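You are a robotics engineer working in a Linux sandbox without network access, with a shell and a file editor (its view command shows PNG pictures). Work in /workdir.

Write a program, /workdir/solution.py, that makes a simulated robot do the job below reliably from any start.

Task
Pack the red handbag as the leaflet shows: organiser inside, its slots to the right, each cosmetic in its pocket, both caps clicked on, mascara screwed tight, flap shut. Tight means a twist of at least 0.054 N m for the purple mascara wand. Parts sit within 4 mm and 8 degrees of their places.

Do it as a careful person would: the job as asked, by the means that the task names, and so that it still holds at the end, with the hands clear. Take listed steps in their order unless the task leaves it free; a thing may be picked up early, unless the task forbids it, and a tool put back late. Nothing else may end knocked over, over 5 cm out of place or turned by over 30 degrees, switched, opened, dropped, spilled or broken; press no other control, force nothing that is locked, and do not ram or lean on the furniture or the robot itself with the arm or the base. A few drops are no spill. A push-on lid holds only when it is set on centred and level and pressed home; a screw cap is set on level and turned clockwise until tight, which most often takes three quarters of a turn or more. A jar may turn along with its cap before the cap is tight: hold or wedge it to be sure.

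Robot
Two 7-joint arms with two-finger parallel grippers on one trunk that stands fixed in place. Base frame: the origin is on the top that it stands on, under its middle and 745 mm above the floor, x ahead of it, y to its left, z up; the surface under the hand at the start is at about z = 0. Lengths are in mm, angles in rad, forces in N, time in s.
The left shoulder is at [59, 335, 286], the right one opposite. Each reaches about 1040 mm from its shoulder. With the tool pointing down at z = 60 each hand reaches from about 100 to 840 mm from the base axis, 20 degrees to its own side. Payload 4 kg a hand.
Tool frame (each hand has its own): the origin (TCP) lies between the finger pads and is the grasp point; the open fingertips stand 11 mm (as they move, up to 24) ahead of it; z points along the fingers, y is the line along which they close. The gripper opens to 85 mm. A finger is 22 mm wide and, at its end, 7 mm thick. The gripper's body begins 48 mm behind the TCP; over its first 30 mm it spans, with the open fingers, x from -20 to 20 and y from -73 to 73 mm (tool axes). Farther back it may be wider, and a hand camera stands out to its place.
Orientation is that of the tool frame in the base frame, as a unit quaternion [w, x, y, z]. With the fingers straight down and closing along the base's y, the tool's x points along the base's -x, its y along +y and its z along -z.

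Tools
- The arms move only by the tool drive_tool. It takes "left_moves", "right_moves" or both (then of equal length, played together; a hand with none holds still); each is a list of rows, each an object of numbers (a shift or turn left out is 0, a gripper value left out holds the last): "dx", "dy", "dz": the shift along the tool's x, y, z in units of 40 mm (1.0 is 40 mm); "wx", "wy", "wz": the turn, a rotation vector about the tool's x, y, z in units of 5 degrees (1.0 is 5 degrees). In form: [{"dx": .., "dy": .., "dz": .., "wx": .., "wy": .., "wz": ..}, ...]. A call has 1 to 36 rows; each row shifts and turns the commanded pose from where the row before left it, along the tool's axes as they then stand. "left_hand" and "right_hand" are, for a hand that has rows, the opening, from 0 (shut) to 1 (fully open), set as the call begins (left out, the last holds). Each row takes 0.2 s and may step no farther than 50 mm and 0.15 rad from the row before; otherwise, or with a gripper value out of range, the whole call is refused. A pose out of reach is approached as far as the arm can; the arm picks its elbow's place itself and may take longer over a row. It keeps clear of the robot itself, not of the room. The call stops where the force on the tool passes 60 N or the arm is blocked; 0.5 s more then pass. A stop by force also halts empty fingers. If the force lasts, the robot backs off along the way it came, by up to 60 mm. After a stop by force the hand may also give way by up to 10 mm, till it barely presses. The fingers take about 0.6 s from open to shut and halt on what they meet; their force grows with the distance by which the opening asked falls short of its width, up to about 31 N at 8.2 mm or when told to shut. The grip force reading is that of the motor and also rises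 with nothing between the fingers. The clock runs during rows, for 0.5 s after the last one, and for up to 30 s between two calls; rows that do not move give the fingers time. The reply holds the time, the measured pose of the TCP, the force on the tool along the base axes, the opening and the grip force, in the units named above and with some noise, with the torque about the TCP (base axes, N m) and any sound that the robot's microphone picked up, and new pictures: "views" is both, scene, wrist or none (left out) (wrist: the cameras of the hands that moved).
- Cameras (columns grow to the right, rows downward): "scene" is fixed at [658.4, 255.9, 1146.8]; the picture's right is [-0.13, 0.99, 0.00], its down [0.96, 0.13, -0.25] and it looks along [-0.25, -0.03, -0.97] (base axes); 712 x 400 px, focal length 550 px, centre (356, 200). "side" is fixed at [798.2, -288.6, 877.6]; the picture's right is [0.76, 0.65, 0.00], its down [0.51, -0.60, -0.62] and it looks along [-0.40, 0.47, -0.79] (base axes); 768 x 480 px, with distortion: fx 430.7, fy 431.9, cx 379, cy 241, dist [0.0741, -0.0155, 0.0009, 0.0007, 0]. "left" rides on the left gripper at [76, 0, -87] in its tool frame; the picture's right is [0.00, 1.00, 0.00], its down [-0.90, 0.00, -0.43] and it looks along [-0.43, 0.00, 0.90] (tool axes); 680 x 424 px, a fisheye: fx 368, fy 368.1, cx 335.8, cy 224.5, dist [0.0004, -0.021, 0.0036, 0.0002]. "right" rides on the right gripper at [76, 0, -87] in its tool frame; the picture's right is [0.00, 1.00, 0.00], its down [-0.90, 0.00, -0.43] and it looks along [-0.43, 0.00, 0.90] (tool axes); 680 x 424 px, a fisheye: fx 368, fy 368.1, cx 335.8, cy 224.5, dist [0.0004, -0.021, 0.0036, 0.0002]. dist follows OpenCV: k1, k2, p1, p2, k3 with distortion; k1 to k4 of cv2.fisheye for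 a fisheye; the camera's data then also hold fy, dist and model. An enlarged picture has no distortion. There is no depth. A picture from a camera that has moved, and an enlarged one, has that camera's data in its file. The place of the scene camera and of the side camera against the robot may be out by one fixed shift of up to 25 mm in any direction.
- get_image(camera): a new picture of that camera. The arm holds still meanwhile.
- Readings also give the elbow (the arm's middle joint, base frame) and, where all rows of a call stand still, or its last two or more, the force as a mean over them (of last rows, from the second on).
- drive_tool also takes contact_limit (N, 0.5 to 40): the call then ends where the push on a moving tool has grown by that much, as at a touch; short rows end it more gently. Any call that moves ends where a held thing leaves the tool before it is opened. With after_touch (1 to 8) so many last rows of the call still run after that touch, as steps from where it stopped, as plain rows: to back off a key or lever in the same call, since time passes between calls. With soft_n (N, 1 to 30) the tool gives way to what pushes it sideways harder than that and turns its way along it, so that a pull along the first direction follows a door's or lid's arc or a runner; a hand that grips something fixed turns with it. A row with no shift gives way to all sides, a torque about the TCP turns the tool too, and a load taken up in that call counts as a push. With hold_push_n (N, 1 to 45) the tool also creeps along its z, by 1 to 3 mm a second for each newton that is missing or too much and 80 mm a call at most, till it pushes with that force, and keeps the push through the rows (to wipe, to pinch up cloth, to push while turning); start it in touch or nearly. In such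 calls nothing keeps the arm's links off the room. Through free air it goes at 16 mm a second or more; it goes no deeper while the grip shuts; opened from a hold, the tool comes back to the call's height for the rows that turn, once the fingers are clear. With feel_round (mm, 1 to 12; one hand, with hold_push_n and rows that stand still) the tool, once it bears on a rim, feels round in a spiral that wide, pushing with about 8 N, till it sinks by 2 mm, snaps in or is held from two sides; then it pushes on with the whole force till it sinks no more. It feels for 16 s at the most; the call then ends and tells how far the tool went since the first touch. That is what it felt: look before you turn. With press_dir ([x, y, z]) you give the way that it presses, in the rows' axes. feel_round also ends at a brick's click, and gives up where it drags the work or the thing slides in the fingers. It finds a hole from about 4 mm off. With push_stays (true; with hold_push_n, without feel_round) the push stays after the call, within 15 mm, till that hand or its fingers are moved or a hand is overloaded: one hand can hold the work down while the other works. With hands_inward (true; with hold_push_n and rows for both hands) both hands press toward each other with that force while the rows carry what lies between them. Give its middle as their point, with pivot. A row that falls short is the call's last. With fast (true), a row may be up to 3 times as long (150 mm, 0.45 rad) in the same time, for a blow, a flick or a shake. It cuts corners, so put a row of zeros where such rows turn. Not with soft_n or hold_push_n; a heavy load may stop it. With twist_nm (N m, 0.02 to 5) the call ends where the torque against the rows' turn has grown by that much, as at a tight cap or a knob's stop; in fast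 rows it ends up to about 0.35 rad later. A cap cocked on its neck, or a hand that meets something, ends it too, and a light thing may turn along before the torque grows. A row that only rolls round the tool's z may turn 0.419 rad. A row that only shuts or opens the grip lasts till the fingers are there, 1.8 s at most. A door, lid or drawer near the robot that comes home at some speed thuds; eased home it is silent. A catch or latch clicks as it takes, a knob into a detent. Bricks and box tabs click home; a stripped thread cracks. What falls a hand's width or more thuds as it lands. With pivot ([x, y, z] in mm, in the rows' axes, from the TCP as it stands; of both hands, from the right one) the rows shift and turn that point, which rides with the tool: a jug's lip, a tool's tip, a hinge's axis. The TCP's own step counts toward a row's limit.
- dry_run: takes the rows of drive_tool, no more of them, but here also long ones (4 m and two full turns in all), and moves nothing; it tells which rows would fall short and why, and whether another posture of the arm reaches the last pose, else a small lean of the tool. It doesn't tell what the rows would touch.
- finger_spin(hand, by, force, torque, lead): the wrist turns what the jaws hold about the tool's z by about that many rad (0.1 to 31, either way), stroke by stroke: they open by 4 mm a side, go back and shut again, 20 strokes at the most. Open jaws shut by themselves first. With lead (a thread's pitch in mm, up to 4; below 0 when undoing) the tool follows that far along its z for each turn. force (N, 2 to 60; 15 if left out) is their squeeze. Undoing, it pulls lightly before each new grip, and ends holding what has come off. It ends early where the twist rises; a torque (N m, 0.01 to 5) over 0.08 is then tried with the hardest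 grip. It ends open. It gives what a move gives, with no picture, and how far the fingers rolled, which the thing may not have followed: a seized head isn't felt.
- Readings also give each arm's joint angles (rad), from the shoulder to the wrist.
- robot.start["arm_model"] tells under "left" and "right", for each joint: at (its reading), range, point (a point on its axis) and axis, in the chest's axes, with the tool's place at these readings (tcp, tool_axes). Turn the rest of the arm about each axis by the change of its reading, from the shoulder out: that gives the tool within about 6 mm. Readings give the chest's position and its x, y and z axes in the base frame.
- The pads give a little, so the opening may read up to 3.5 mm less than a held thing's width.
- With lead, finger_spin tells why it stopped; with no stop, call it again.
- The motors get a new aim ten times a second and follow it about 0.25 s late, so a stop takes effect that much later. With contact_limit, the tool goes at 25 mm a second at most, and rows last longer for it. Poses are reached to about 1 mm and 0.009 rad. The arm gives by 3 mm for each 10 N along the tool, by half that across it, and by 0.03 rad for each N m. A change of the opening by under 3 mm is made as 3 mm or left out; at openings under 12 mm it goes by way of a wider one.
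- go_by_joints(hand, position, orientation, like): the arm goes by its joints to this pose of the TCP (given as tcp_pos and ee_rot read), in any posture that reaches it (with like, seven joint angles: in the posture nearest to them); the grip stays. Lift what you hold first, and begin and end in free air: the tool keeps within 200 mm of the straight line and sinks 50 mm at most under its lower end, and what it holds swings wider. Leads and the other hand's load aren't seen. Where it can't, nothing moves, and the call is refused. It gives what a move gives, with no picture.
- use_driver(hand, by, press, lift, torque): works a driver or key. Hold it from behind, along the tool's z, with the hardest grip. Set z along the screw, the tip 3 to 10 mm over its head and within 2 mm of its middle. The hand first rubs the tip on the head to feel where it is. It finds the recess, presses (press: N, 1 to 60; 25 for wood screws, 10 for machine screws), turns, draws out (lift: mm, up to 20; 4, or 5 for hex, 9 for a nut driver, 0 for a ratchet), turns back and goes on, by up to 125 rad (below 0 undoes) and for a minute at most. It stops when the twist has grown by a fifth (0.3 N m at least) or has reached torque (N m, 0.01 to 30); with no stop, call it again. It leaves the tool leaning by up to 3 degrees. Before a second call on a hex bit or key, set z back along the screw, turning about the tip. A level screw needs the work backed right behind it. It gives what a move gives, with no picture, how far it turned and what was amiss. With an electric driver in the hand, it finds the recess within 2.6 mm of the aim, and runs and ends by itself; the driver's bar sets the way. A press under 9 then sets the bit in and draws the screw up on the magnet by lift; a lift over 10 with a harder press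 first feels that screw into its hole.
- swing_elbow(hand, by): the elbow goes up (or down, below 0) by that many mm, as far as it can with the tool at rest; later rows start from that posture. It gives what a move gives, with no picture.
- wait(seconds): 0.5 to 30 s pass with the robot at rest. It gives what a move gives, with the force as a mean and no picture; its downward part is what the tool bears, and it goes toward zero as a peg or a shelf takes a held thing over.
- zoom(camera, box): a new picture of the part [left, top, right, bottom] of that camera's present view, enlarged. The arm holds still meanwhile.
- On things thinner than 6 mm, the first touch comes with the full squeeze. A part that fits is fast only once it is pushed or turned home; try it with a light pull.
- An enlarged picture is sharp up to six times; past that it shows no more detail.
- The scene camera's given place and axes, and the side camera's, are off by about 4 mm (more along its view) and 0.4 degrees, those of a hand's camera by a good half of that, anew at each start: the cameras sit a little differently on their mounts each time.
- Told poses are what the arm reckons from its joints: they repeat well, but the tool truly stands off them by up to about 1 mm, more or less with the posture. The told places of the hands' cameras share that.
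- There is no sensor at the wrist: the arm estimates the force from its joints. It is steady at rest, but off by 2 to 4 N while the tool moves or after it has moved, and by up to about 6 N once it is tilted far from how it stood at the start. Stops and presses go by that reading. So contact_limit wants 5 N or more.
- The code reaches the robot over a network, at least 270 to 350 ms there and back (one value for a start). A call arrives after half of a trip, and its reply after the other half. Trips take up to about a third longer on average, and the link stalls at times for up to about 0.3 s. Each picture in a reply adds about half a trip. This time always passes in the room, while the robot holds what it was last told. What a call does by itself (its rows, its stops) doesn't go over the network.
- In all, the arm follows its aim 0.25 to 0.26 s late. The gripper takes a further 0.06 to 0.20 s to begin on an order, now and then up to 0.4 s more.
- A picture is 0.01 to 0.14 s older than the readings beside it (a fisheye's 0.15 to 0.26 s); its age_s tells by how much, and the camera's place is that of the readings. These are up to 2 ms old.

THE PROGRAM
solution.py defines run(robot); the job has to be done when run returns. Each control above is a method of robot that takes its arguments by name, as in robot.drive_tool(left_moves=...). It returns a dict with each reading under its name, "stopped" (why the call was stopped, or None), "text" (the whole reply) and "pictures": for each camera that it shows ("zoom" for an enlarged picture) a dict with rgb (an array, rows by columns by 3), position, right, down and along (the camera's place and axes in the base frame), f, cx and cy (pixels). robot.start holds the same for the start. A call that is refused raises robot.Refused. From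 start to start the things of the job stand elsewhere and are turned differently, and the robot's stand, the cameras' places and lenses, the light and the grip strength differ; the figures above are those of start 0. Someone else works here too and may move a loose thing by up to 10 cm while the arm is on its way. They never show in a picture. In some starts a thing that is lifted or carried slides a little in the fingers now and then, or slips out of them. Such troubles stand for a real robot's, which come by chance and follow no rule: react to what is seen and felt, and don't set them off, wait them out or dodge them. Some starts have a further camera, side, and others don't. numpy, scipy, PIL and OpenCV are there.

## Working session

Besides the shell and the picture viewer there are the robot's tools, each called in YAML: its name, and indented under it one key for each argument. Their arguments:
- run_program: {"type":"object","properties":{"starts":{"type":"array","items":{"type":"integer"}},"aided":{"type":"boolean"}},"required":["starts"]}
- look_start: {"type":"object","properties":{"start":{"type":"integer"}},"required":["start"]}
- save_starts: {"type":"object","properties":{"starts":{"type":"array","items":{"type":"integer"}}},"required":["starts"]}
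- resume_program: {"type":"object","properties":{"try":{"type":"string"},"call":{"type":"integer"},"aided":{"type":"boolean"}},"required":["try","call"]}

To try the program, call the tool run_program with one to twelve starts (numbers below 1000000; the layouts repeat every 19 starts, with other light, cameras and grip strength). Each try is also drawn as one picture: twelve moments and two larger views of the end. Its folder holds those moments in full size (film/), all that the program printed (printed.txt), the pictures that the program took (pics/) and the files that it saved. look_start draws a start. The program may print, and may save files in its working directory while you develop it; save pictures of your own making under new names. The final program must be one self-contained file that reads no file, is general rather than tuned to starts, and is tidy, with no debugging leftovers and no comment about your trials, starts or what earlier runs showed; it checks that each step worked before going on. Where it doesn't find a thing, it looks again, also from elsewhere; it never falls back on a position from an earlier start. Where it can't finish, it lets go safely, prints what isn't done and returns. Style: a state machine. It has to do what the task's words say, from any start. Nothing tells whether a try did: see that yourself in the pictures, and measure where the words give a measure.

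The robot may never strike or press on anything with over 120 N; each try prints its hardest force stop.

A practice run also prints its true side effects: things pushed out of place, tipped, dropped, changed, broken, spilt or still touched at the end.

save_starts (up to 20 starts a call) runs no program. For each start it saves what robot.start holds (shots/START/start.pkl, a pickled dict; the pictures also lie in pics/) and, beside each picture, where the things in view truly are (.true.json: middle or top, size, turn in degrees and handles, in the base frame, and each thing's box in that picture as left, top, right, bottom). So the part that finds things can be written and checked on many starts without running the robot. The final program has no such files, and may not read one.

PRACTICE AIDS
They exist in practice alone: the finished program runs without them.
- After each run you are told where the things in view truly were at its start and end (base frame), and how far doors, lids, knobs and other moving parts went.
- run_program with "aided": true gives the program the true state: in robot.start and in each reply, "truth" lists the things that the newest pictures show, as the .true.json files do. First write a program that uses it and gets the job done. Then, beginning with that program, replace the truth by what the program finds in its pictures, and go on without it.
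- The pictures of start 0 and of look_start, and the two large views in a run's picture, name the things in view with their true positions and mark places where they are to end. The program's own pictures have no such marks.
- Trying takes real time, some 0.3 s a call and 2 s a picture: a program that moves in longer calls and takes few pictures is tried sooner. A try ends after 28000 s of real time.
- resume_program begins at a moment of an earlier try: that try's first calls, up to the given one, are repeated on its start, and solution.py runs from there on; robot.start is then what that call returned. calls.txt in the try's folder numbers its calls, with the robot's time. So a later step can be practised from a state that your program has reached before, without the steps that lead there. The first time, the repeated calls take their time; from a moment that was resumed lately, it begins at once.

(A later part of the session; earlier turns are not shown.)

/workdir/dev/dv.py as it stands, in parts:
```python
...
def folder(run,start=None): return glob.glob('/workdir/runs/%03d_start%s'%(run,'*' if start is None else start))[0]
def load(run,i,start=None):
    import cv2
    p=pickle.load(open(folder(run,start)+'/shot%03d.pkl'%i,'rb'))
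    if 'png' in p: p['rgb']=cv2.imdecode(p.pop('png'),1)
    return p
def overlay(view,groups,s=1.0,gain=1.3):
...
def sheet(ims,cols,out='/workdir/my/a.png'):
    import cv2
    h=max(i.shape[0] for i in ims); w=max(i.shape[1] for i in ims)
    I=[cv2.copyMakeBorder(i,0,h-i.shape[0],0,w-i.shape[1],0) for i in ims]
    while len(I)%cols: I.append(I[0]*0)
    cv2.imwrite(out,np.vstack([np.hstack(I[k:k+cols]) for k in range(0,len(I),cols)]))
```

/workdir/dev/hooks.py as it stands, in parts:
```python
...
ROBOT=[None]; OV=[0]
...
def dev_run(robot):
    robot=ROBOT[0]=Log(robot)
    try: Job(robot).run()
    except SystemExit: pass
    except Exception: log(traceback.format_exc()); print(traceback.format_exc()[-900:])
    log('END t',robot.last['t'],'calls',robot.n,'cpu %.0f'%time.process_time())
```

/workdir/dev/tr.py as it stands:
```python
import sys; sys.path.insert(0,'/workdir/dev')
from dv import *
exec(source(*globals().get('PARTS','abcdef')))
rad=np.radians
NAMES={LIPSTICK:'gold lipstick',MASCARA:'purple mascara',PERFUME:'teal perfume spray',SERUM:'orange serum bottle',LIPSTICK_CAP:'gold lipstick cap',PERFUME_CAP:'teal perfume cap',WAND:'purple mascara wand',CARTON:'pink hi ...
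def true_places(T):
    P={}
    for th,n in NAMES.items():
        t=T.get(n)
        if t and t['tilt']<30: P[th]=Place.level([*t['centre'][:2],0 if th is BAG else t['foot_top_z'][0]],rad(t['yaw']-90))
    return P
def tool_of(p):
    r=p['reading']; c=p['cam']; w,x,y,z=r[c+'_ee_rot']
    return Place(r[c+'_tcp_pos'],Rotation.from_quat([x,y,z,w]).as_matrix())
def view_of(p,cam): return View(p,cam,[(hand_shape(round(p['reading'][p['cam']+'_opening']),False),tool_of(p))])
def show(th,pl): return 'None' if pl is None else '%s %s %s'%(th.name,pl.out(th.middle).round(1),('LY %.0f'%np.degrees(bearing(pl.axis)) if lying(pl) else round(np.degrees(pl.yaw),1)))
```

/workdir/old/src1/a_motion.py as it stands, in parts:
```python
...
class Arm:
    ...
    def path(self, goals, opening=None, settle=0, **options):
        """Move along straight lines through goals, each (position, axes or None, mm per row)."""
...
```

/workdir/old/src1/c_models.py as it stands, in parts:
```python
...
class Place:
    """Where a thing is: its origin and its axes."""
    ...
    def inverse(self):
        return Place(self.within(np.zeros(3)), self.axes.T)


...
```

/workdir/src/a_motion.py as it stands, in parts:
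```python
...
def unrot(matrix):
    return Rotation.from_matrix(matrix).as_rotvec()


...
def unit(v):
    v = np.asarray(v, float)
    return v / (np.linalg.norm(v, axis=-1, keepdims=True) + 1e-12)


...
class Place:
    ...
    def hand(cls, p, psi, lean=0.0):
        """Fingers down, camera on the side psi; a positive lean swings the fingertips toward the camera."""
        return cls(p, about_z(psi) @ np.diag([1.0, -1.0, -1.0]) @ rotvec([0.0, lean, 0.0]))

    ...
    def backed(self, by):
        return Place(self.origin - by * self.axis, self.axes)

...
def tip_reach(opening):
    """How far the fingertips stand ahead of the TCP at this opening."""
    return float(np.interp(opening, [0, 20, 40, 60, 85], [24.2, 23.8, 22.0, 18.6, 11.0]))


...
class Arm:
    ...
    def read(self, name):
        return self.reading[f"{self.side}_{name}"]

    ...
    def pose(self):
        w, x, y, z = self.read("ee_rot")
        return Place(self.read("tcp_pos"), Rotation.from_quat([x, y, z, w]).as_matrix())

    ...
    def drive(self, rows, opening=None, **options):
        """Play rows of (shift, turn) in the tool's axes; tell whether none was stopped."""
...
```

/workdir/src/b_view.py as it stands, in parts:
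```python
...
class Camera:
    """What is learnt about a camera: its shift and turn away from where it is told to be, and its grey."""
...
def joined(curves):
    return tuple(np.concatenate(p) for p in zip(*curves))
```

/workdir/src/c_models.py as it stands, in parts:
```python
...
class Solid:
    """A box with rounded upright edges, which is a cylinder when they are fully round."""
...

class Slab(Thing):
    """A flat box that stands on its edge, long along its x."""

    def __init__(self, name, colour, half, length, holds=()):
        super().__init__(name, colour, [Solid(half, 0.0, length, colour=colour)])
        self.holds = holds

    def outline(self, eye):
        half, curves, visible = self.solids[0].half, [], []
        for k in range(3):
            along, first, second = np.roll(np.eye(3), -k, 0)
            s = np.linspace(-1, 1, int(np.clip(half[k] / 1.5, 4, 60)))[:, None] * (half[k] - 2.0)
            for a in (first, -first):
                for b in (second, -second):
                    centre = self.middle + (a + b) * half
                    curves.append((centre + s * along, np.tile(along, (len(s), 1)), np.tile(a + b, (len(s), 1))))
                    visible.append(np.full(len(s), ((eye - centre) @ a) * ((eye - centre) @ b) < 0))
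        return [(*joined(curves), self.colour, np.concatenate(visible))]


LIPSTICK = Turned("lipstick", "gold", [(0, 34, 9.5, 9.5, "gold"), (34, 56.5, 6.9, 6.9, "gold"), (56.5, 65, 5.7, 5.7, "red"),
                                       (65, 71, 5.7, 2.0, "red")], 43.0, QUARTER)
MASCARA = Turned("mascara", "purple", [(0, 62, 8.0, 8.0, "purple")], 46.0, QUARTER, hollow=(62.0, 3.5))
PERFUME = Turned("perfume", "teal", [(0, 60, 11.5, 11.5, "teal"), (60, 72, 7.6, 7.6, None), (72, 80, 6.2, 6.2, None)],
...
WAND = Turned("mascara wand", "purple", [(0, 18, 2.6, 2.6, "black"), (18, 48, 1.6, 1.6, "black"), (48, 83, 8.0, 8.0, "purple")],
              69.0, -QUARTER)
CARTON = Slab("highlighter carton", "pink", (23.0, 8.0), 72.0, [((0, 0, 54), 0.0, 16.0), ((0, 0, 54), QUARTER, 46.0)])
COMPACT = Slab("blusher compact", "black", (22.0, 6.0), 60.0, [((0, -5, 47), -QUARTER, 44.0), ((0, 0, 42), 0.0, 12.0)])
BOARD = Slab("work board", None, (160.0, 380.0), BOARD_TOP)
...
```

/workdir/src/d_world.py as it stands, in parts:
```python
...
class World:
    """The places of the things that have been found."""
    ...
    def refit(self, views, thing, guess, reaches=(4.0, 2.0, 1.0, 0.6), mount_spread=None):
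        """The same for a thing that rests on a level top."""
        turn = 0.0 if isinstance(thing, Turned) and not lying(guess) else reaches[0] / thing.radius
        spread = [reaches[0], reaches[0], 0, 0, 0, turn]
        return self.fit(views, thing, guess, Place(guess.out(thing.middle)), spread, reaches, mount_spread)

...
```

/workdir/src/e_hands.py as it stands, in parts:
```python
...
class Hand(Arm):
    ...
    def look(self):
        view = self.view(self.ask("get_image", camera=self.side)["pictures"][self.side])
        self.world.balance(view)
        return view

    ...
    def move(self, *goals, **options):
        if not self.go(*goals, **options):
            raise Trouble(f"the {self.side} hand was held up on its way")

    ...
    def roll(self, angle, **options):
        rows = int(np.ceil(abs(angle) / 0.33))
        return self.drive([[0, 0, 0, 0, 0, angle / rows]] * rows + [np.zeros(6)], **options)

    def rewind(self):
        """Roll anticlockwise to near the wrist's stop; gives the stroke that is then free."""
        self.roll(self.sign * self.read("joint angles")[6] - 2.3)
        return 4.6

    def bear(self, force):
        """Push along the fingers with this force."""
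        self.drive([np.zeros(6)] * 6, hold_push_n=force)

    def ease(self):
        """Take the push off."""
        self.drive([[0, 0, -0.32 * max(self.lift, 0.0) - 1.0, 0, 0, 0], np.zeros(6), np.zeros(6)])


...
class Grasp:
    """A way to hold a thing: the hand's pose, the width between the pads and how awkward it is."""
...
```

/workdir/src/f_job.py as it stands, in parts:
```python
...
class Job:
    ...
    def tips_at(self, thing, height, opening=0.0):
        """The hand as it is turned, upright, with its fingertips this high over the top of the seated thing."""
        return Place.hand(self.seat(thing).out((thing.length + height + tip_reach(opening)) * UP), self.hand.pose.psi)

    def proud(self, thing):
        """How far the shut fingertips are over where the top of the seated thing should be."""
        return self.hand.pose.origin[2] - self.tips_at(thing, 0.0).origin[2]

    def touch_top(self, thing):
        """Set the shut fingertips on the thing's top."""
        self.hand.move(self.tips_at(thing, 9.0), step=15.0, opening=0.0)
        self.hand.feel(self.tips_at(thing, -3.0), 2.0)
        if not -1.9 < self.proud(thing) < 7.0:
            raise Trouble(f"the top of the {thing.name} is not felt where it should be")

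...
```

View /workdir/my/a.png

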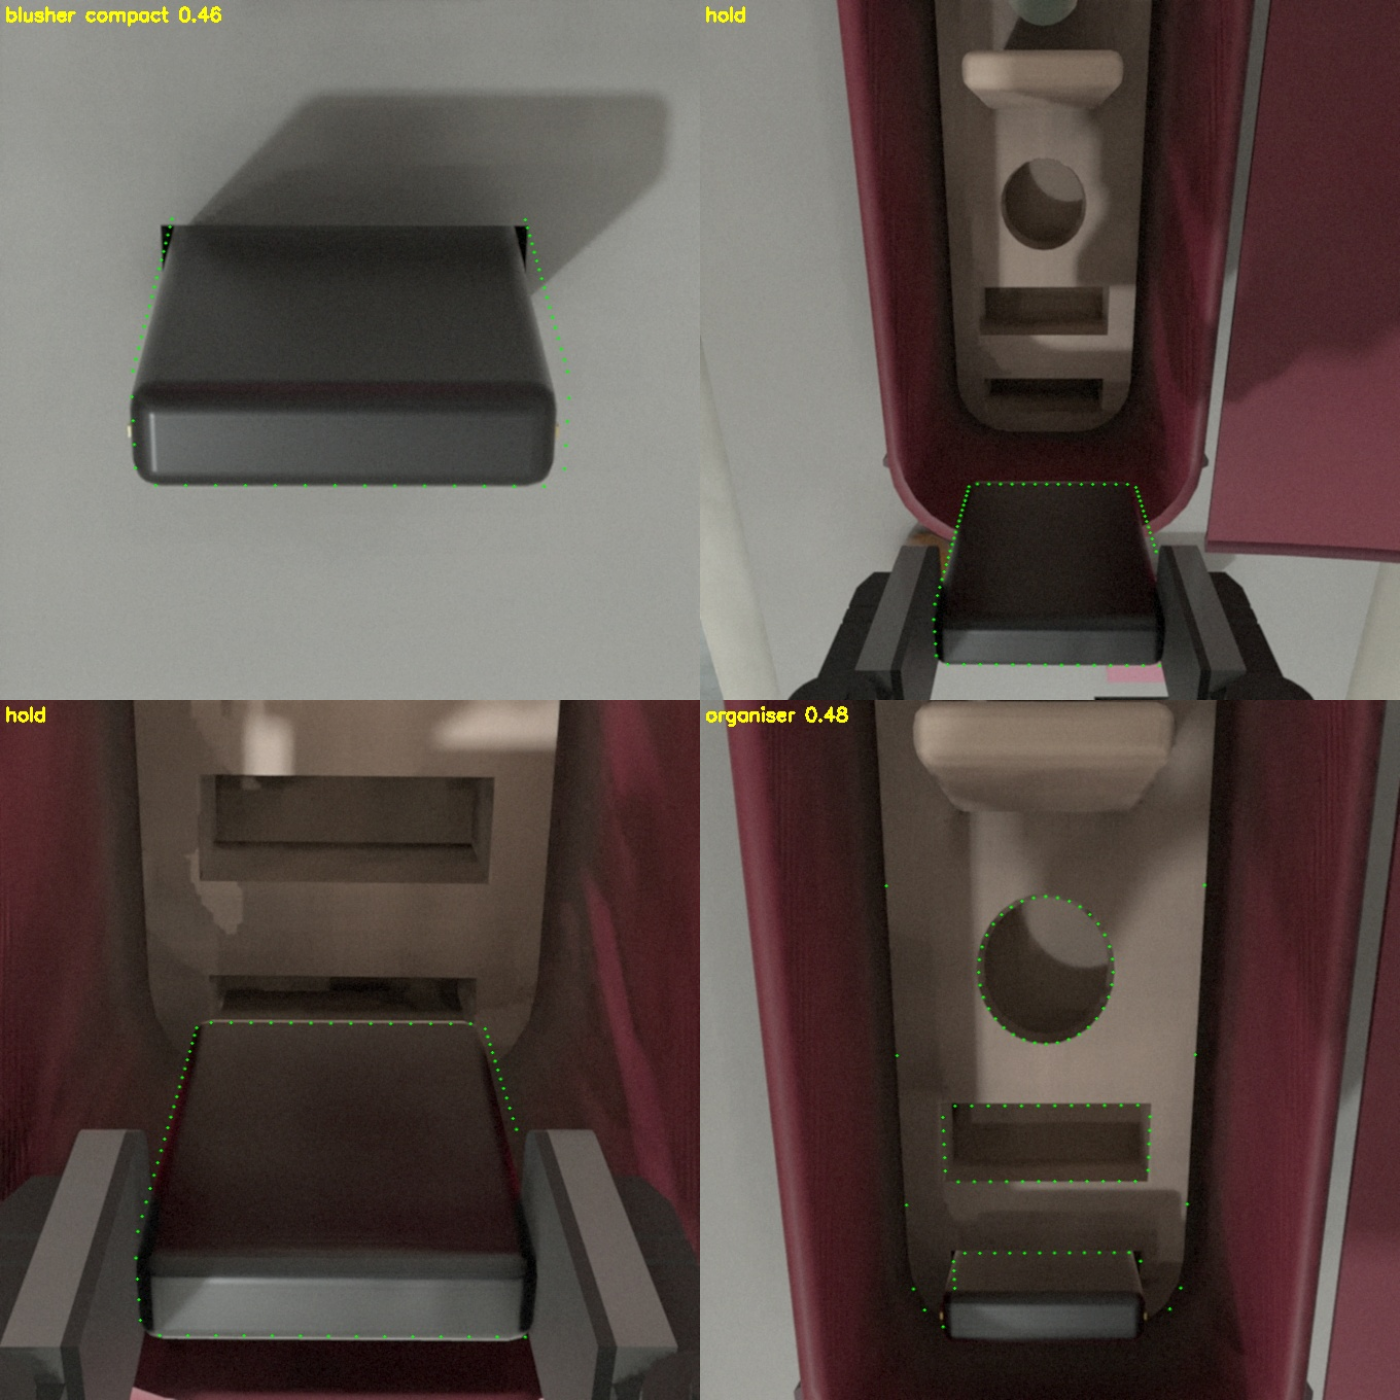

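```bash
cd /workdir && ls runs | tr '\n' ' '; for r in 016 017 018 019 020; do echo "== $r"; f=$(ls -d runs/${r}_*|head -1); ls $f | tr '\n' ' ' | cut -c1-200; echo; grep -n -i "rel\|push" $f/printed.txt | cut -c1-230 | tail -22; done 2>&1 | head -120
```

```text
002_start16 003_start0 004_start12 005_start17 006_start17 007_start12 008_start12 009_start4 010_start17 011_start17 012_start17 013_start17 014_start17 015_start17 016_start17 017_start17 018_start17 019_start17 020_start17 021_start17 022_start17 023_start17 024_start17 025_start17 026_start19 026_start21 026_start22 026_start23 026_start24 026_start25 026_start26 026_start28 026_start29 026_start30 026_start31 026_start32 027_start17 == 016
calls.txt film film.png printed.txt solution.py 

== 017
calls.txt film film.png pics printed.txt shot000.pkl shot001.pkl shot002.pkl shot003.pkl shot004.pkl shot005.pkl shot006.pkl shot007.pkl shot008.pkl shot009.pkl shot010.pkl shot011.pkl shot012.pkl sho

29:   wand [520.0, 150.0, 255.0] -163.0 0 [214.0, 297.0] tube 145.0 [520.0, 150.0, 230.0] rel 308.0 ML [-0.01, -0.25, 0.02] MR [0.4, 0.09, 0.63] 
32:   wand [520.0, 150.0, 255.0] -168.0 0 [214.0, 297.0] tube 145.0 [520.0, 150.0, 230.0] rel 313.0 ML [0.25, -0.13, -0.09] MR [0.4, 0.09, 0.62] 
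35:   wand [520.0, 150.0, 255.0] -173.0 0 [214.0, 297.0] tube 145.0 [520.0, 150.0, 230.0] rel 318.0 ML [0.15, -0.06, 0.04] MR [0.42, 0.08, 0.65] 
38:   wand [520.0, 150.0, 255.0] -178.0 0 [214.0, 297.0] tube 145.0 [520.0, 150.0, 230.0] rel 323.0 ML [0.0, 0.03, 0.01] MR [0.42, 0.08, 0.64] 
41:   wand [520.0, 150.0, 255.0] 178.0 0 [214.0, 297.0] tube 145.0 [520.0, 150.0, 230.0] rel 327.0 ML [0.13, 0.05, -0.11] MR [0.41, 0.07, 0.65] 
44:   wand [520.0, 150.0, 255.0] 172.0 0 [214.0, 297.0] tube 145.0 [520.0, 150.0, 230.0] rel 333.0 ML [0.1, 0.06, 0.02] MR [0.42, 0.08, 0.64] 
47:   wand [520.0, 150.0, 255.0] 167.0 0 [214.0, 297.0] tube 145.0 [520.0, 150.0, 230.0] rel 338.0 ML [0.38, 0.23, 0.09] MR [0.42, 0.07, 0.62] 
50:   wand [520.0, 150.0, 255.0] 162.0 0 [214.0, 297.0] tube 145.0 [520.0, 150.0, 230.0] rel 343.0 ML [0.46, 0.09, 0.02] MR [0.43, 0.07, 0.61] 
53:   wand [520.0, 150.0, 255.0] 157.0 0 [214.0, 297.0] tube 145.0 [520.0, 150.0, 230.0] rel 348.0 ML [0.31, 0.03, 0.05] MR [0.42, 0.07, 0.57] 
56:   wand [520.0, 150.0, 255.0] 152.0 0 [214.0, 297.0] tube 145.0 [520.0, 150.0, 230.0] rel 353.0 ML [0.17, 0.1, 0.02] MR [0.43, 0.06, 0.56] 
59:   wand [520.0, 150.0, 255.0] 148.0 0 [214.0, 297.0] tube 142.0 [520.0, 150.0, 230.0] rel 354.0 ML [0.02, 0.21, 0.1] MR [0.39, 0.08, 0.57] 
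62:   wand [519.0, 149.0, 255.0] 142.0 0 [214.0, 297.0] tube 137.0 [519.0, 149.0, 230.0] rel 355.0 ML [-0.09, 0.09, 0.08] MR [0.4, 0.07, 0.59] 
65:   wand [520.0, 149.0, 255.0] 138.0 0 [214.0, 297.0] tube 137.0 [520.0, 149.0, 230.0] rel 359.0 ML [0.09, 0.17, 0.12] MR [0.41, 0.12, 0.5] 
68:   wand [520.0, 150.0, 256.0] 134.0 1 [214.0, 297.0] tube 134.0 [520.0, 149.0, 231.0] rel 0.0 ML [0.1, 0.15, 0.13] MR [0.34, -0.01, 0.35] 
71:   wand [520.0, 149.0, 256.0] 132.0 1 [214.0, 297.0] tube 132.0 [519.0, 149.0, 231.0] rel 0.0 ML [0.36, 0.23, 0.24] MR [0.34, 0.01, 0.43] 
74:   wand [519.0, 149.0, 256.0] 131.0 1 [214.0, 297.0] tube 132.0 [519.0, 149.0, 231.0] rel 1.0 ML [0.3, 0.05, 0.25] MR [0.31, 0.08, 0.61] 
77:   wand [520.0, 149.0, 256.0] 131.0 1 [214.0, 297.0] tube 132.0 [519.0, 149.0, 231.0] rel 1.0 ML [0.05, -0.09, 0.19] MR [0.41, 0.11, 0.61] 
80:   wand [520.0, 149.0, 256.0] 131.0 1 [214.0, 297.0] tube 131.0 [520.0, 149.0, 231.0] rel 0.0 ML [-0.03, 0.08, 0.15] MR [0.4, 0.17, 0.52] 
83:   wand [520.0, 149.0, 256.0] 131.0 1 [214.0, 297.0] tube 131.0 [519.0, 149.0, 231.0] rel 0.0 ML [0.03, 0.14, 0.18] MR [0.37, 0.06, 0.45] 
86:   wand [520.0, 149.0, 256.0] 131.0 1 [214.0, 297.0] tube 131.0 [520.0, 149.0, 231.0] rel 0.0 ML [-0.01, 0.09, 0.14] MR [0.37, 0.06, 0.34] 
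89:   wand [520.0, 149.0, 256.0] 131.0 1 [214.0, 297.0] tube 131.0 [519.0, 149.0, 231.0] rel 0.0 ML [0.14, -0.08, 0.12] MR [0.32, 0.03, 0.51] 
92:   wand [520.0, 149.0, 256.0] 131.0 1 [214.0, 297.0] tube 131.0 [519.0, 149.0, 231.0] rel 0.0 ML [0.1, 0.13, 0.19] MR [0.3, 0.27, 0.51] 
== 018
calls.txt film film.png pics printed.txt shot000.pkl shot001.pkl shot002.pkl shot003.pkl shot004.pkl shot005.pkl shot006.pkl shot007.pkl shot008.pkl shot009.pkl shot010.pkl shot011.pkl shot012.pkl sho

1:   wand [350.0, 223.0, 91.0] 52.0 0 [49.0, 132.0] tube 35.0 [350.0, 223.0, 66.0] 0 rel 343.0 org [351.0, 287.0, 78.0] 89.0 0 tcp [349.2 223.1 143.5] F [1.0, 0.2, -0.2] M [0.17, 0.08, 0.16] 
2:   wand [350.0, 222.0, 91.0] 52.0 0 [49.0, 132.0] tube 35.0 [350.0, 222.0, 66.0] 0 rel 343.0 org [351.0, 287.0, 78.0] 89.0 0 tcp [350.4 223.1 146.1] F [-0.4, -0.9, -1.0] M [0.25, -0.01, 0.0] 
3:   wand [351.0, 223.0, 90.0] 52.0 1 [49.0, 132.0] tube 35.0 [350.0, 223.0, 66.0] 1 rel 343.0 org [351.0, 287.0, 78.0] 89.0 0 tcp [351.4 225.1 145.4] F [-0.8, -1.9, 9.8] M [0.32, -0.08, 0.04] 
4:   wand [351.0, 224.0, 90.0] 32.0 1 [49.0, 132.0] tube 15.0 [351.0, 224.0, 66.0] 1 rel 343.0 org [351.0, 287.0, 78.0] 89.0 0 tcp [351.8 224.8 145.3] F [-1.3, 0.0, 10.6] M [0.38, -0.14, 0.07] 
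5:   wand [351.0, 224.0, 90.0] 12.0 1 [49.0, 132.0] tube -4.0 [350.0, 224.0, 66.0] 1 rel 344.0 org [351.0, 287.0, 78.0] 89.0 0 tcp [351.7 225.5 145.2] F [0.2, 0.2, 11.5] M [0.22, 0.04, 0.08] 
6:   wand [350.0, 224.0, 90.0] 12.0 1 [49.0, 132.0] tube -4.0 [350.0, 224.0, 66.0] 1 rel 344.0 org [351.0, 287.0, 78.0] 89.0 0 tcp [351.4 225.6 145.2] F [0.4, -0.4, 9.3] M [0.17, 0.0, 0.07] 
7:   wand [350.0, 224.0, 90.0] -8.0 1 [49.0, 132.0] tube -23.0 [350.0, 224.0, 66.0] 1 rel 345.0 org [351.0, 287.0, 78.0] 89.0 0 tcp [351.1 225.4 145.1] F [0.0, -1.3, 7.6] M [-0.13, 0.13, 0.24] 
8:   wand [351.0, 225.0, 90.0] -28.0 2 [49.0, 132.0] tube -42.0 [350.0, 224.0, 66.0] 2 rel 346.0 org [351.0, 287.0, 78.0] 89.0 0 tcp [351.8 225.2 145. ] F [0.2, -1.7, 10.8] M [-0.09, 0.28, 0.09] 
9:   wand [351.0, 225.0, 90.0] -28.0 2 [49.0, 132.0] tube -42.0 [350.0, 224.0, 66.0] 2 rel 346.0 org [351.0, 287.0, 78.0] 89.0 0 tcp [351.6 225.9 145. ] F [0.3, -2.7, 9.8] M [-0.02, 0.31, 0.05] 
10:   wand [351.0, 225.0, 91.0] -47.0 2 [49.0, 132.0] tube -62.0 [350.0, 224.0, 66.0] 2 rel 345.0 org [351.0, 287.0, 78.0] 89.0 0 tcp [351.4 226.4 144.9] F [0.1, -0.1, 8.1] M [0.01, 0.24, 0.12] 
11:   wand [351.0, 225.0, 91.0] -67.0 2 [49.0, 132.0] tube -82.0 [350.0, 225.0, 66.0] 2 rel 345.0 org [351.0, 287.0, 78.0] 89.0 0 tcp [351.3 226.2 144.8] F [-0.3, -0.1, 6.8] M [-0.06, 0.27, 0.23] 
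12:   wand [351.0, 226.0, 90.0] -67.0 2 [49.0, 132.0] tube -82.0 [350.0, 225.0, 66.0] 2 rel 345.0 org [352.0, 288.0, 78.0] 89.0 0 tcp [351.1 226.8 144.7] F [-1.4, -1.3, 9.6] M [0.01, 0.07, 0.2] 
13:   wand [351.0, 226.0, 90.0] -88.0 3 [48.0, 132.0] tube -102.0 [350.0, 225.0, 66.0] 3 rel 346.0 org [352.0, 288.0, 78.0] 89.0 0 tcp [351.4 227.  144.6] F [-0.6, 0.9, 13.6] M [-0.03, 0.03, 0.1] 
14:   wand [351.0, 226.0, 91.0] -107.0 3 [49.0, 133.0] tube -121.0 [351.0, 225.0, 66.0] 3 rel 346.0 org [352.0, 288.0, 78.0] 89.0 0 tcp [351.6 227.  144.7] F [-0.6, -0.4, 10.2] M [0.03, -0.08, 0.18] 
15:   wand [351.0, 223.0, 90.0] -107.0 1 [49.0, 132.0] tube -121.0 [351.0, 223.0, 66.0] 1 rel 346.0 org [352.0, 288.0, 78.0] 89.0 0 tcp [351.3 222.9 144.4] F [-0.1, 2.8, 11.1] M [0.01, 0.19, 0.11] 
16:   wand [349.0, 223.0, 91.0] -107.0 0 [49.0, 132.0] tube -121.0 [349.0, 223.0, 66.0] 0 rel 346.0 org [351.0, 288.0, 78.0] 89.0 0 tcp [350.4 223.1 145.3] F [0.9, 1.3, -0.8] M [0.1, 0.09, 0.08] 
== 019
calls.txt film film.png pics printed.txt shot000.pkl shot001.pkl shot002.pkl shot003.pkl shot004.pkl shot005.pkl shot006.pkl shot007.pkl shot008.pkl shot009.pkl shot010.pkl shot011.pkl shot012.pkl sho

1:   wand [350.0, 223.0, 91.0] 52.0 0 [49.0, 132.0] tube 35.0 [350.0, 223.0, 66.0] 0 rel 343.0 org [351.0, 287.0, 78.0] 89.0 0 tcp [349.2 223.1 143.5] F [1.0, 0.2, -0.2] M [0.17, 0.08, 0.16] 
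2:   wand [350.0, 222.0, 91.0] 52.0 0 [49.0, 132.0] tube 35.0 [350.0, 222.0, 66.0] 0 rel 343.0 org [351.0, 287.0, 78.0] 89.0 0 tcp [350.4 223.1 146.1] F [-0.4, -0.9, -1.0] M [0.25, -0.01, 0.0] 
3:   wand [351.0, 226.0, 90.0] 51.0 3 [49.0, 132.0] tube 34.0 [350.0, 224.0, 66.0] 3 rel 343.0 org [351.0, 287.0, 78.0] 89.0 0 tcp [351.7 228.5 145.2] F [0.0, -3.0, 10.4] M [0.2, 0.03, 0.04] 
4:   wand [350.0, 225.0, 91.0] 32.0 3 [49.0, 133.0] tube 18.0 [350.0, 224.0, 66.0] 3 rel 346.0 org [351.0, 287.0, 78.0] 89.0 0 tcp [351.3 228.4 145.2] F [0.0, -1.7, 7.9] M [0.42, -0.15, 0.08] 
5:   wand [351.0, 226.0, 90.0] 12.0 3 [48.0, 132.0] tube -2.0 [350.0, 224.0, 66.0] 3 rel 346.0 org [351.0, 287.0, 78.0] 89.0 0 tcp [351.7 228.4 144.9] F [0.4, -1.0, 12.0] M [0.08, 0.04, 0.09] 
6:   wand [350.0, 227.0, 90.0] 12.0 3 [48.0, 133.0] tube -2.0 [350.0, 225.0, 66.0] 3 rel 346.0 org [351.0, 288.0, 78.0] 89.0 0 tcp [351.6 229.3 145.2] F [-0.7, -2.7, 9.9] M [0.08, -0.07, 0.1] 
7:   wand [350.0, 226.0, 91.0] -8.0 3 [49.0, 133.0] tube -22.0 [350.0, 225.0, 66.0] 3 rel 346.0 org [351.0, 288.0, 78.0] 89.0 0 tcp [351.5 229.  145.1] F [0.3, -1.2, 10.4] M [-0.21, 0.03, 0.22] 
8:   wand [350.0, 227.0, 91.0] -28.0 3 [49.0, 133.0] tube -41.0 [349.0, 226.0, 66.0] 3 rel 347.0 org [351.0, 288.0, 78.0] 89.0 0 tcp [350.7 229.4 144.9] F [0.7, -2.1, 10.0] M [-0.05, 0.34, 0.1] 
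9:   wand [350.0, 227.0, 91.0] -28.0 4 [49.0, 133.0] tube -41.0 [350.0, 226.0, 66.0] 4 rel 347.0 org [351.0, 289.0, 78.0] 89.0 0 tcp [351.5 229.9 144.8] F [0.5, -3.3, 9.9] M [-0.18, 0.44, 0.09] 
10:   wand [350.0, 228.0, 91.0] -48.0 5 [49.0, 133.0] tube -61.0 [349.0, 226.0, 66.0] 5 rel 347.0 org [351.0, 289.0, 78.0] 89.0 0 tcp [350.4 230.9 144.7] F [0.6, -1.7, 7.4] M [-0.02, 0.2, 0.17] 
11:   wand [350.0, 228.0, 91.0] -68.0 5 [48.0, 133.0] tube -81.0 [350.0, 226.0, 66.0] 5 rel 347.0 org [351.0, 289.0, 78.0] 89.0 0 tcp [350.9 230.7 144.5] F [0.0, -0.2, 6.3] M [-0.15, 0.31, 0.26] 
12:   wand [351.0, 229.0, 91.0] -68.0 5 [48.0, 133.0] tube -81.0 [350.0, 227.0, 66.0] 5 rel 347.0 org [351.0, 289.0, 78.0] 89.0 0 tcp [351.3 231.7 144.3] F [-0.8, -2.1, 11.8] M [-0.05, 0.35, 0.26] 
13:   wand [351.0, 229.0, 91.0] -87.0 5 [48.0, 133.0] tube -95.0 [350.0, 227.0, 66.0] 5 rel 352.0 org [351.0, 289.0, 78.0] 89.0 0 tcp [351.1 232.2 144.1] F [-1.0, -1.9, 11.3] M [-0.01, -0.08, 0.09] 
14:   wand [351.0, 229.0, 91.0] -107.0 5 [48.0, 133.0] tube -114.0 [350.0, 227.0, 66.0] 5 rel 353.0 org [351.0, 289.0, 78.0] 89.0 0 tcp [351.7 232.1 143.9] F [-0.5, -0.8, 10.3] M [0.02, -0.23, 0.21] 
15:   wand [351.0, 230.0, 91.0] -107.0 6 [48.0, 133.0] tube -114.0 [350.0, 227.0, 66.0] 6 rel 353.0 org [351.0, 290.0, 78.0] 89.0 0 tcp [352.2 232.7 143.9] F [0.1, -3.1, 9.7] M [0.01, -0.12, 0.16] 
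16:   wand [352.0, 230.0, 91.0] -127.0 6 [49.0, 133.0] tube -133.0 [350.0, 228.0, 66.0] 6 rel 354.0 org [351.0, 291.0, 78.0] 89.0 0 tcp [352.1 233.2 143.9] F [1.7, -3.9, 9.7] M [0.17, -0.14, 0.26] 
17:   wand [351.0, 230.0, 91.0] -146.0 5 [48.0, 133.0] tube -153.0 [350.0, 228.0, 66.0] 5 rel 353.0 org [351.0, 291.0, 78.0] 89.0 0 tcp [351.5 233.3 143.6] F [0.7, -3.2, 8.4] M [0.22, -0.33, 0.21] 
18:   wand [351.0, 224.0, 91.0] -147.0 3 [49.0, 133.0] tube -153.0 [350.0, 224.0, 66.0] 3 rel 354.0 org [351.0, 289.0, 78.0] 89.0 0 tcp [351.9 223.8 142.9] F [0.3, 5.6, 10.5] M [-0.14, -0.01, 0.17] 
19:   wand [348.0, 223.0, 91.0] -147.0 0 [49.0, 132.0] tube -153.0 [348.0, 223.0, 66.0] 0 rel 354.0 org [350.0, 288.0, 78.0] 88.0 0 tcp [350.4 223.  143.3] F [0.3, 0.1, 0.4] M [0.3, 0.0, 0.25] 
== 020
calls.txt film film.png pics printed.txt shot000.pkl shot001.pkl shot002.pkl shot003.pkl shot004.pkl shot005.pkl shot006.pkl shot007.pkl shot008.pkl shot009.pkl shot010.pkl shot011.pkl shot012.pkl sho

1:   wand [350.0, 223.0, 91.0] 52.0 0 [49.0, 132.0] tube 35.0 [350.0, 223.0, 66.0] 0 rel 343.0 org [351.0, 287.0, 78.0] 89.0 0 tcp [349.2 223.1 143.5] F [1.0, 0.2, -0.2] M [0.17, 0.08, 0.16] 
2:   wand [350.0, 223.0, 91.0] 52.0 0 [49.0, 132.0] tube 35.0 [350.0, 223.0, 66.0] 0 rel 343.0 org [351.0, 287.0, 78.0] 89.0 0 tcp [348.9 223.6 159.3] F [0.6, 0.2, 0.6] M [0.31, -0.01, 0.21] 
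3:   wand [351.0, 223.0, 90.0] 52.0 1 [49.0, 132.0] tube 35.0 [350.0, 223.0, 66.0] 1 rel 343.0 org [351.0, 287.0, 78.0] 89.0 0 tcp [350.7 223.7 155.5] F [-1.2, -1.0, 15.6] M [0.29, 0.06, 0.11] 
4:   wand [351.0, 223.0, 90.0] 30.0 0 [49.0, 132.0] tube 17.0 [351.0, 223.0, 66.0] 0 rel 347.0 org [351.0, 287.0, 78.0] 89.0 0 tcp [351.  224.2 155.5] F [-0.6, 0.0, 13.4] M [0.28, 0.07, 0.12] 
5:   wand [351.0, 223.0, 90.0] 8.0 1 [49.0, 132.0] tube -1.0 [351.0, 223.0, 66.0] 1 rel 351.0 org [352.0, 287.0, 78.0] 89.0 0 tcp [351.2 223.8 155.4] F [-2.3, 0.5, 15.9] M [0.16, 0.04, 0.02] 
6:   wand [352.0, 223.0, 90.0] 8.0 1 [49.0, 132.0] tube -1.0 [351.0, 223.0, 65.0] 1 rel 351.0 org [352.0, 287.0, 78.0] 89.0 0 tcp [351.4 223.7 155.1] F [-2.3, 1.1, 21.2] M [0.09, 0.17, 0.06] 
7:   wand [352.0, 223.0, 90.0] -14.0 0 [49.0, 132.0] tube -16.0 [352.0, 223.0, 65.0] 0 rel 358.0 org [352.0, 287.0, 78.0] 89.0 0 tcp [351.8 223.7 155. ] F [-2.0, 1.5, 22.9] M [0.14, 0.07, 0.07] 
8:   wand [352.0, 223.0, 90.0] -36.0 1 [49.0, 132.0] tube -37.0 [352.0, 223.0, 66.0] 1 rel 359.0 org [352.0, 287.0, 78.0] 89.0 0 tcp [351.8 223.9 155. ] F [-1.3, 1.4, 18.6] M [0.26, -0.01, -0.02] 
9:   wand [352.0, 222.0, 90.0] -36.0 1 [48.0, 132.0] tube -37.0 [352.0, 222.0, 65.0] 1 rel 359.0 org [352.0, 287.0, 78.0] 89.0 0 tcp [352.1 223.8 155. ] F [-1.4, 1.5, 24.2] M [0.25, 0.03, -0.02] 
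10:   wand [352.0, 222.0, 90.0] -58.0 1 [48.0, 132.0] tube -58.0 [352.0, 222.0, 65.0] 1 rel 0.0 org [352.0, 287.0, 78.0] 89.0 0 tcp [352.4 223.8 154.9] F [-0.5, 0.0, 26.0] M [0.23, -0.01, -0.01] 
11:   wand [352.0, 222.0, 90.0] -80.0 1 [48.0, 132.0] tube -80.0 [352.0, 222.0, 65.0] 1 rel 0.0 org [352.0, 287.0, 78.0] 89.0 0 tcp [352.5 223.2 154.8] F [-0.6, 0.3, 24.0] M [0.3, 0.05, 0.2] 
12:   wand [353.0, 222.0, 90.0] -80.0 1 [48.0, 132.0] tube -80.0 [352.0, 222.0, 65.0] 1 rel 0.0 org [352.0, 286.0, 78.0] 89.0 0 tcp [353.4 223.1 154.7] F [-1.5, 0.4, 29.6] M [0.3, 0.06, 0.19] 
13:   wand [353.0, 222.0, 90.0] -102.0 1 [48.0, 132.0] tube -102.0 [352.0, 222.0, 65.0] 1 rel 0.0 org [352.0, 286.0, 78.0] 89.0 0 tcp [353.  222.6 154.7] F [-1.3, 1.0, 29.0] M [0.26, 0.09, 0.36] 
14:   wand [353.0, 222.0, 90.0] -124.0 1 [48.0, 132.0] tube -124.0 [352.0, 222.0, 65.0] 1 rel 0.0 org [352.0, 286.0, 78.0] 89.0 0 tcp [353.6 222.7 154.6] F [-1.4, 0.1, 30.3] M [0.17, 0.17, 0.15] 
15:   wand [353.0, 222.0, 90.0] -124.0 1 [48.0, 132.0] tube -124.0 [353.0, 222.0, 65.0] 1 rel 0.0 org [353.0, 286.0, 78.0] 89.0 0 tcp [353.5 222.  154.6] F [-1.3, 0.5, 34.7] M [0.15, 0.11, 0.11] 
16:   wand [353.0, 222.0, 90.0] -146.0 1 [48.0, 131.0] tube -146.0 [353.0, 223.0, 65.0] 1 rel 0.0 org [353.0, 286.0, 78.0] 89.0 0 tcp [353.2 222.1 154.6] F [-1.2, -0.2, 32.9] M [0.28, 0.37, -0.04] 
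17:   wand [353.0, 222.0, 90.0] -168.0 1 [48.0, 132.0] tube -168.0 [353.0, 223.0, 65.0] 1 rel 0.0 org [353.0, 286.0, 78.0] 89.0 0 tcp [353.1 222.3 154.6] F [-2.1, -0.9, 34.3] M [0.54, 0.29, 0.03] 
18:   wand [353.0, 223.0, 91.0] -167.0 0 [49.0, 132.0] tube -167.0 [353.0, 223.0, 66.0] 0 rel 0.0 org [353.0, 286.0, 78.0] 89.0 0 tcp [349.7 223.4 165.8] F [0.3, 0.7, -2.0] M [0.12, -0.12, -0.07] 
```

```bash
cd /workdir && python3 - <<'E'
import re
p='src/c_models.py'; s=open(p).read()
old=s[s.index('class Slab(Thing):'):s.index('LIPSTICK = Turned')]
new='''class Slab(Thing):
    """A flat box with rounded edges that stands on its side, long along its x."""

    def __init__(self, name, colour, half, length, rounding=0.0, holds=()):
        super().__init__(name, colour, [Solid(half, 0.0, length, rounding, colour)])
        self.rounding, self.holds = rounding, holds

    def outline(self, eye):
        core, curves, visible = self.solids[0].half - self.rounding, [], []
        for k in range(3):
            along, first, second = np.roll(np.eye(3), -k, 0)
            s = np.linspace(-1, 1, int(np.clip(core[k] / 1.5, 4, 60)))[:, None] * (core[k] - 1.0)
            for a in (first, -first):
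                for b in (second, -second):
                    centre = self.middle + (a + b) * core
                    out = unit(np.cross(along, eye - centre))
                    out *= np.sign(out @ (a + b))
                    curves.append((centre + self.rounding * out + s * along, np.tile(along, (len(s), 1)), np.tile(out, (len(s), 1))))
                    visible.append(np.full(len(s), min(out @ a, out @ b) > 0))
        return [(*joined(curves), self.colour, np.concatenate(visible))]


'''
s=s.replace(old,new)
s=s.replace('(23.0, 8.0), 72.0, [','(23.0, 8.0), 72.0, 0.5, [').replace('(22.0, 6.0), 60.0, [','(22.0, 6.0), 60.0, 3.0, [')
open(p,'w').write(s)
E
cat > /tmp/c1.py <<'E'
exec(open('/workdir/dev/tr.py').read())
def states(run,start=None):
    out=[]
    with open(folder(run,start)+'/states.pkl','rb') as f:
        while True:
            try: out.append(pickle.load(f))
            except EOFError: return out
ALL={t.name:t for t in NAMES}
def world_of(d):
    W=World([np.array([59,335,286.]),np.array([59,-335,286.])])
    for n,(o,a) in d['places'].items():
        if n in ALL: W.places[ALL[n]]=Place(o,a)
    return W
def cam_of(d,p):
    c=Camera(p); c.mount,c.grey,c.balanced,_=d['cams'][p['cam']]; return c
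E
cat /tmp/c1.py | tail -n +2 >> dev/tr.py
cat > /tmp/c2.py <<'E'
exec(open('/workdir/dev/tr.py').read())
S=states(27); d=[x for x in S if x['state']=='insert' and x['thing']=='blusher compact'][0]
hold=Place(*d['hold'][:2]); ims=[]
for col in ('black',None):
  for r in (1.5,2,2.5,3,3.5,4):
    COMPACT.rounding=r; COMPACT.solids[0].corner=r; COMPACT.solids[0].reach=Solid((22,6),0,60,r).reach; COMPACT.colour=col
    out=[]
    W=world_of([x for x in S if x['state']=='grasp' and x['thing']=='blusher compact'][0]); p=load(27,36); v=view_of(p,cam_of(d,p))
    pl,sh=W.refit([v],COMPACT,W.places[COMPACT]); out.append('%s %.2f'%(pl.origin.round(1),sh))
    if r==3: ims.append(overlay(v,W.outline(COMPACT,pl,v,True),.6))
    for k in (37,38):
        W=world_of(d); p=load(27,k); v=view_of(p,cam_of(d,p)); T=tool_of(p); pads=T.backed(7-tip_reach(44))
        pl,sh=W.fit([v],COMPACT,T@hold,pads,[3.0, 1.5, 3.0, 0.015, 0.08, 0.02]); h=T.inverse()@pl
        out.append('%s %s %.2f'%(h.origin.round(1),np.degrees(unrot(h.axes@hold.axes.T)).round(1),sh))
        if r==3: ims.append(overlay(v,W.outline(COMPACT,pl,v,True),.6))
    print(col,r,*out,sep=' | ')
print(hold.origin)
sheet(ims,3)
E
python3 /tmp/c2.py
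```

```text
black | 1.5 | [300.6 587.5  10. ] 0.57 | [-7.9 -0.1 67.9] [ 0.1 -2.1  0.1] 0.74 | [-8.3  1.1 69.8] [-0.  -1.3  0.1] 0.97
black | 2 | [300.8 587.7  10. ] 0.65 | [-7.6  1.1 67.7] [ 0.  -1.7  0. ] 0.65 | [-7.9  1.1 69.3] [-0.  -0.9  0.1] 0.95
black | 2.5 | [301.  587.9  10. ] 0.67 | [-7.3  0.2 67.5] [ 0.  -1.3  0.1] 0.75 | [-7.4  1.1 68.9] [-0.  -0.6  0.1] 0.95
black | 3 | [301.3 588.1  10. ] 0.90 | [-7.   0.3 67.3] [-0.  -0.9  0. ] 0.72 | [-6.9  1.1 68.3] [-0.1 -0.3  0.1] 0.97
black | 3.5 | [301.3 588.2  10. ] 0.87 | [-6.7  0.4 67.2] [ 0.  -0.4  0.1] 0.73 | [-6.5  1.1 67.8] [-0.1 -0.1  0.1] 0.98
black | 4 | [301.3 587.8  10. ] 0.92 | [-6.7  0.7 67.8] [0.  0.4 0. ] 0.80 | [-6.   1.1 67.2] [-0.1  0.2  0.1] 1.00
None | 1.5 | [300.6 587.5  10. ] 0.62 | [-6.7  1.4 67.6] [-0.1 -1.2 -0. ] 0.75 | [-7.7  1.  70.1] [-0.1  0.1  0.1] 0.98
None | 2 | [300.8 587.7  10. ] 0.71 | [-6.5 -0.1 67.5] [ 0.  -0.8  0.1] 0.68 | [-7.2  1.  69.4] [-0.   0.4  0.1] 0.98
None | 2.5 | [301.5 587.9  10. ] 0.65 | [-6.1  0.  67.1] [ 0.  -0.4  0.1] 0.69 | [-6.7  1.  68.8] [-0.   0.6  0.1] 0.98
None | 3 | [301.2 588.1  10. ] 0.94 | [-6.5  0.5 68.4] [0.  0.7 0.1] 0.71 | [-6.2  1.  68.2] [-0.   0.9  0.1] 1.00
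None | 3.5 | [301.3 588.2  10. ] 0.95 | [-6.   0.5 67.9] [0.  1.  0.1] 0.73 | [-5.7  1.  67.5] [-0.   1.1  0.1] 1.00
None | 4 | [301.3 587.8  10. ] 0.95 | [-5.5  0.5 67.2] [0.  1.2 0.1] 0.73 | [-5.1  1.  66.9] [-0.1  1.3  0.1] 1.00
[-4.93  0.76 67.86]
```

View /workdir/my/a.png

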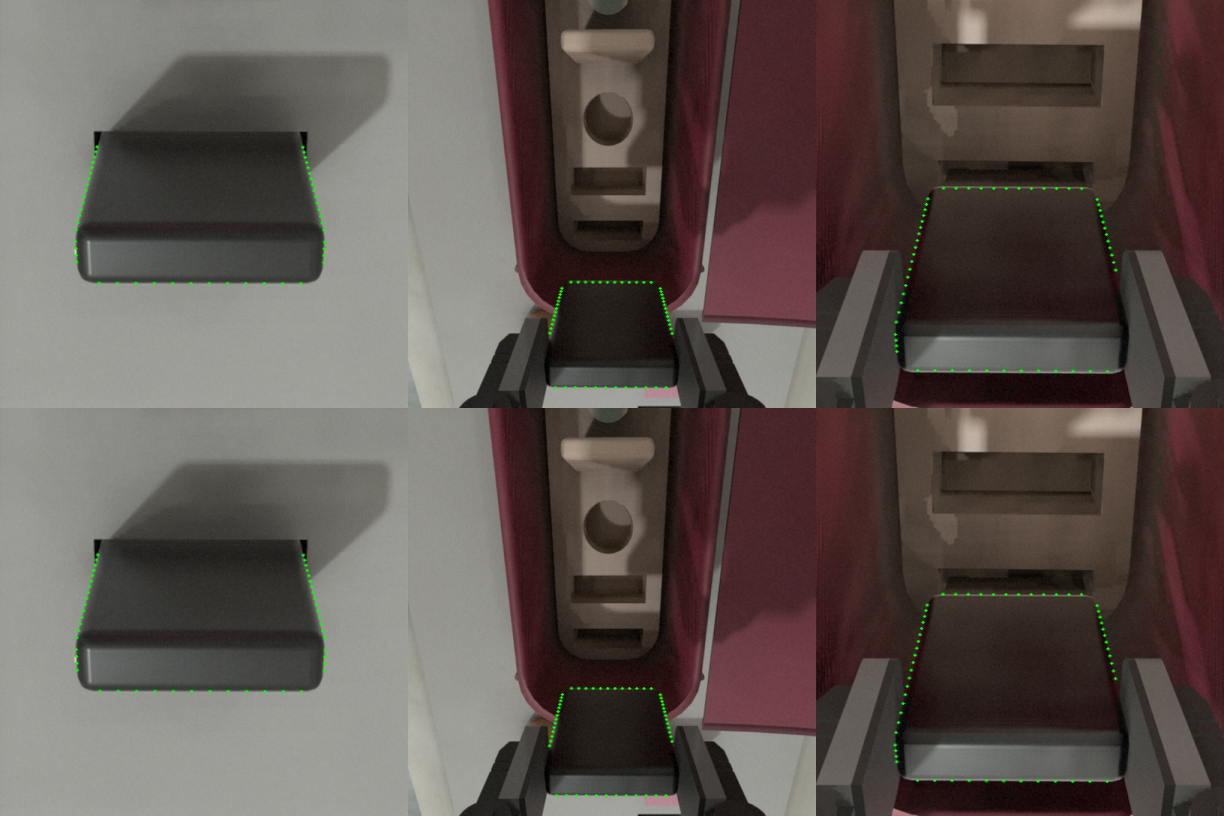

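```bash
cd /workdir && sed -i 's/(22.0, 6.0), 60.0, 3.0, \[/(22.0, 6.0), 60.0, 3.8, [/' src/c_models.py && cat >> dev/hooks.py <<'E'
def restore(robot,run,start,call=None,state=None):
    """a Job as it stood at the last snapshot at or before the call"""
    robot=ROBOT[0]=Log(robot); now=robot.start
    f=folder(run,start)+'/start.pkl'
    robot.start=pickle.load(open(f if os.path.exists(f) else '/workdir/shots/%d/start.pkl'%start,'rb'))
    J=Job(robot); d=[x for x in states(run,start) if x['call']<=call and state in(None,x['state'])][-1]
    for n,(o,a) in d['places'].items():
        if n in ALL: J.places[ALL[n]]=Place(o,a)
    H={h.side:h for h in J.hands}
    for k,h in H.items():
        h.camera.mount,h.camera.grey,h.camera.balanced,h.parked=d['cams'][k]; h.reading=now
    J.packed=[ALL[n] for n in d['packed']]; J.sure={ALL[n] for n in d['sure']}; J.thing=ALL.get(d['thing']); J.hand=H[d['hand']]; J.calibrated=d['calibrated']
    if d['hold']:
        J.hand.thing=J.thing; J.hand.hold=Place(*d['hold'][:2]); J.hand.width=d['hold'][2]; J.plan=Grasp(None,0,0,True)
    robot.n=call; robot.last=now
    return J
def rel(J):
    J.hand.look(); T=ROBOT[0].truth; w,t=T['purple mascara wand'],T['purple mascara']
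    return 'rel %d wand %s %s tube %s'%((t['yaw']-w['yaw'])%360,w['yaw'],w['foot_top_z'],t['yaw'])
E
sed -i "s/^    robot=ROBOT\[0\]=Log(robot)\$/    pickle.dump({k:v for k,v in robot.start.items()},open('start.pkl','wb')); robot=ROBOT[0]=Log(robot)/" dev/hooks.py
cat > solution.py <<'E'
exec(open('/workdir/dev/hooks.py').read())
def run(robot):
    J=restore(robot,27,17,210); h=J.hand
    print(rel(J))
    for f in (32.,40.):
        st=h.rewind(); J.touch_top(WAND); h.bear(f); b=J.proud(WAND); h.roll(3.0,hold_push_n=f); print(b,J.proud(WAND),h.read('moment')); h.ease(); h.move(J.tips_at(WAND,14.),step=15.); print(f,rel(J))
E
```

```text
(no output)
```

resume_program:
  try: "runs/027_start17"
  call: 210
  aided: true

```text
start 17: the program ran to its end; ended at 464 s after 17 calls; force stops 0; side effects: none; picture: runs/028_start17/film.png
truly, at the start (base frame, mm): red handbag middle [348.0, 287.0, 80.0], turned 89.0 degrees; beige organiser middle [240.0, 30.0, 72.0], turned 89.0 degrees; gold lipstick middle [359.0, -43.0, 46.0], turned 89.0 degrees; purple mascara middle [360.0, 27.0, 41.0], turned 89.0 degrees; teal perfume spray middle [361.0, 97.0, 50.0], turned 89.0 degrees; orange serum bottle middle [411.0, 486.0, 69.0], turned 89.0 degrees; pink highlighter carton middle [301.0, 507.0, 46.0], turned 89.0 degrees; black blusher compact middle [302.0, 587.0, 40.0], turned 89.0 degrees; gold lipstick cap middle [439.0, -44.0, 31.0], turned 89.0 degrees; purple mascara wand middle [440.0, 26.0, 70.0], turned 89.0 degrees; teal perfume cap middle [441.0, 96.0, 35.0], turned 89.0 degrees; steel wand stand middle [440.0, 26.0, 49.0], turned 89.0 degrees; red handbag flap middle [238.0, 288.0, 163.0], turned to 172.0 degrees (shut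 0.0, open 172.0); white work board middle [338.0, 287.0, 11.0], turned 89.0 degrees
truly, at the end (base frame, mm): red handbag middle [349.0, 286.0, 80.0], turned 89.0 degrees; beige organiser middle [354.0, 286.0, 78.0], turned 90.0 degrees; gold lipstick middle [354.0, 189.0, 71.0], turned 124.0 degrees; purple mascara middle [355.0, 222.0, 66.0], turned 3.0 degrees; teal perfume spray middle [355.0, 254.0, 75.0], turned 91.0 degrees; orange serum bottle middle [411.0, 486.0, 69.0], turned 89.0 degrees; pink highlighter carton middle [301.0, 507.0, 46.0], turned 89.0 degrees; black blusher compact middle [302.0, 587.0, 40.0], turned 89.0 degrees; gold lipstick cap middle [354.0, 189.0, 90.0], turned 122.0 degrees; purple mascara wand middle [355.0, 222.0, 91.0], turned -33.0 degrees; teal perfume cap middle [355.0, 254.0, 108.0], turned 91.0 degrees; red handbag flap middle [239.0, 288.0, 163.0], turned to 172.0 degrees (shut 0.0, open 172.0); white work board middle [338.0, 287.0, 11.0], turned 89.0 degrees; steel wand stand middle [440.0, 26.0, 49.0], turned 89.0 degrees
truly, parts that move: red handbag flap turns from 0 (shut) to 172 (open) degrees: 172 at the start, 172 to 172 on the way, 172 at the end
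rel 36 wand -50.0 [49.0, 132.0] tube -14.0
-1.299999999999983 -1.5999999999999943 [0.35, 0.33, 0.06]
32.0 rel 36 wand 138.0 [49.0, 132.0] tube 174.0
-1.1999999999999886 -1.6999999999999886 [0.46, 0.22, 0.03]
40.0 rel 36 wand -33.0 [49.0, 132.0] tube 3.0
```

```bash
cd /workdir && cat > solution.py <<'E'
exec(open('/workdir/dev/hooks.py').read())
def run(robot):
    J=restore(robot,27,17,236,'insert'); h=J.hand
    print(h.pose.origin)
    h.drive([np.zeros(6)]*3,hold_push_n=8.,feel_round=3.)
    print(h.reading['text'][-700:]); print(h.pose.origin,h.reading['stopped'])
    h.look(); T=ROBOT[0].truth
    print(T['black blusher compact'],T['beige organiser'])
E
```

```text
(no output)
```

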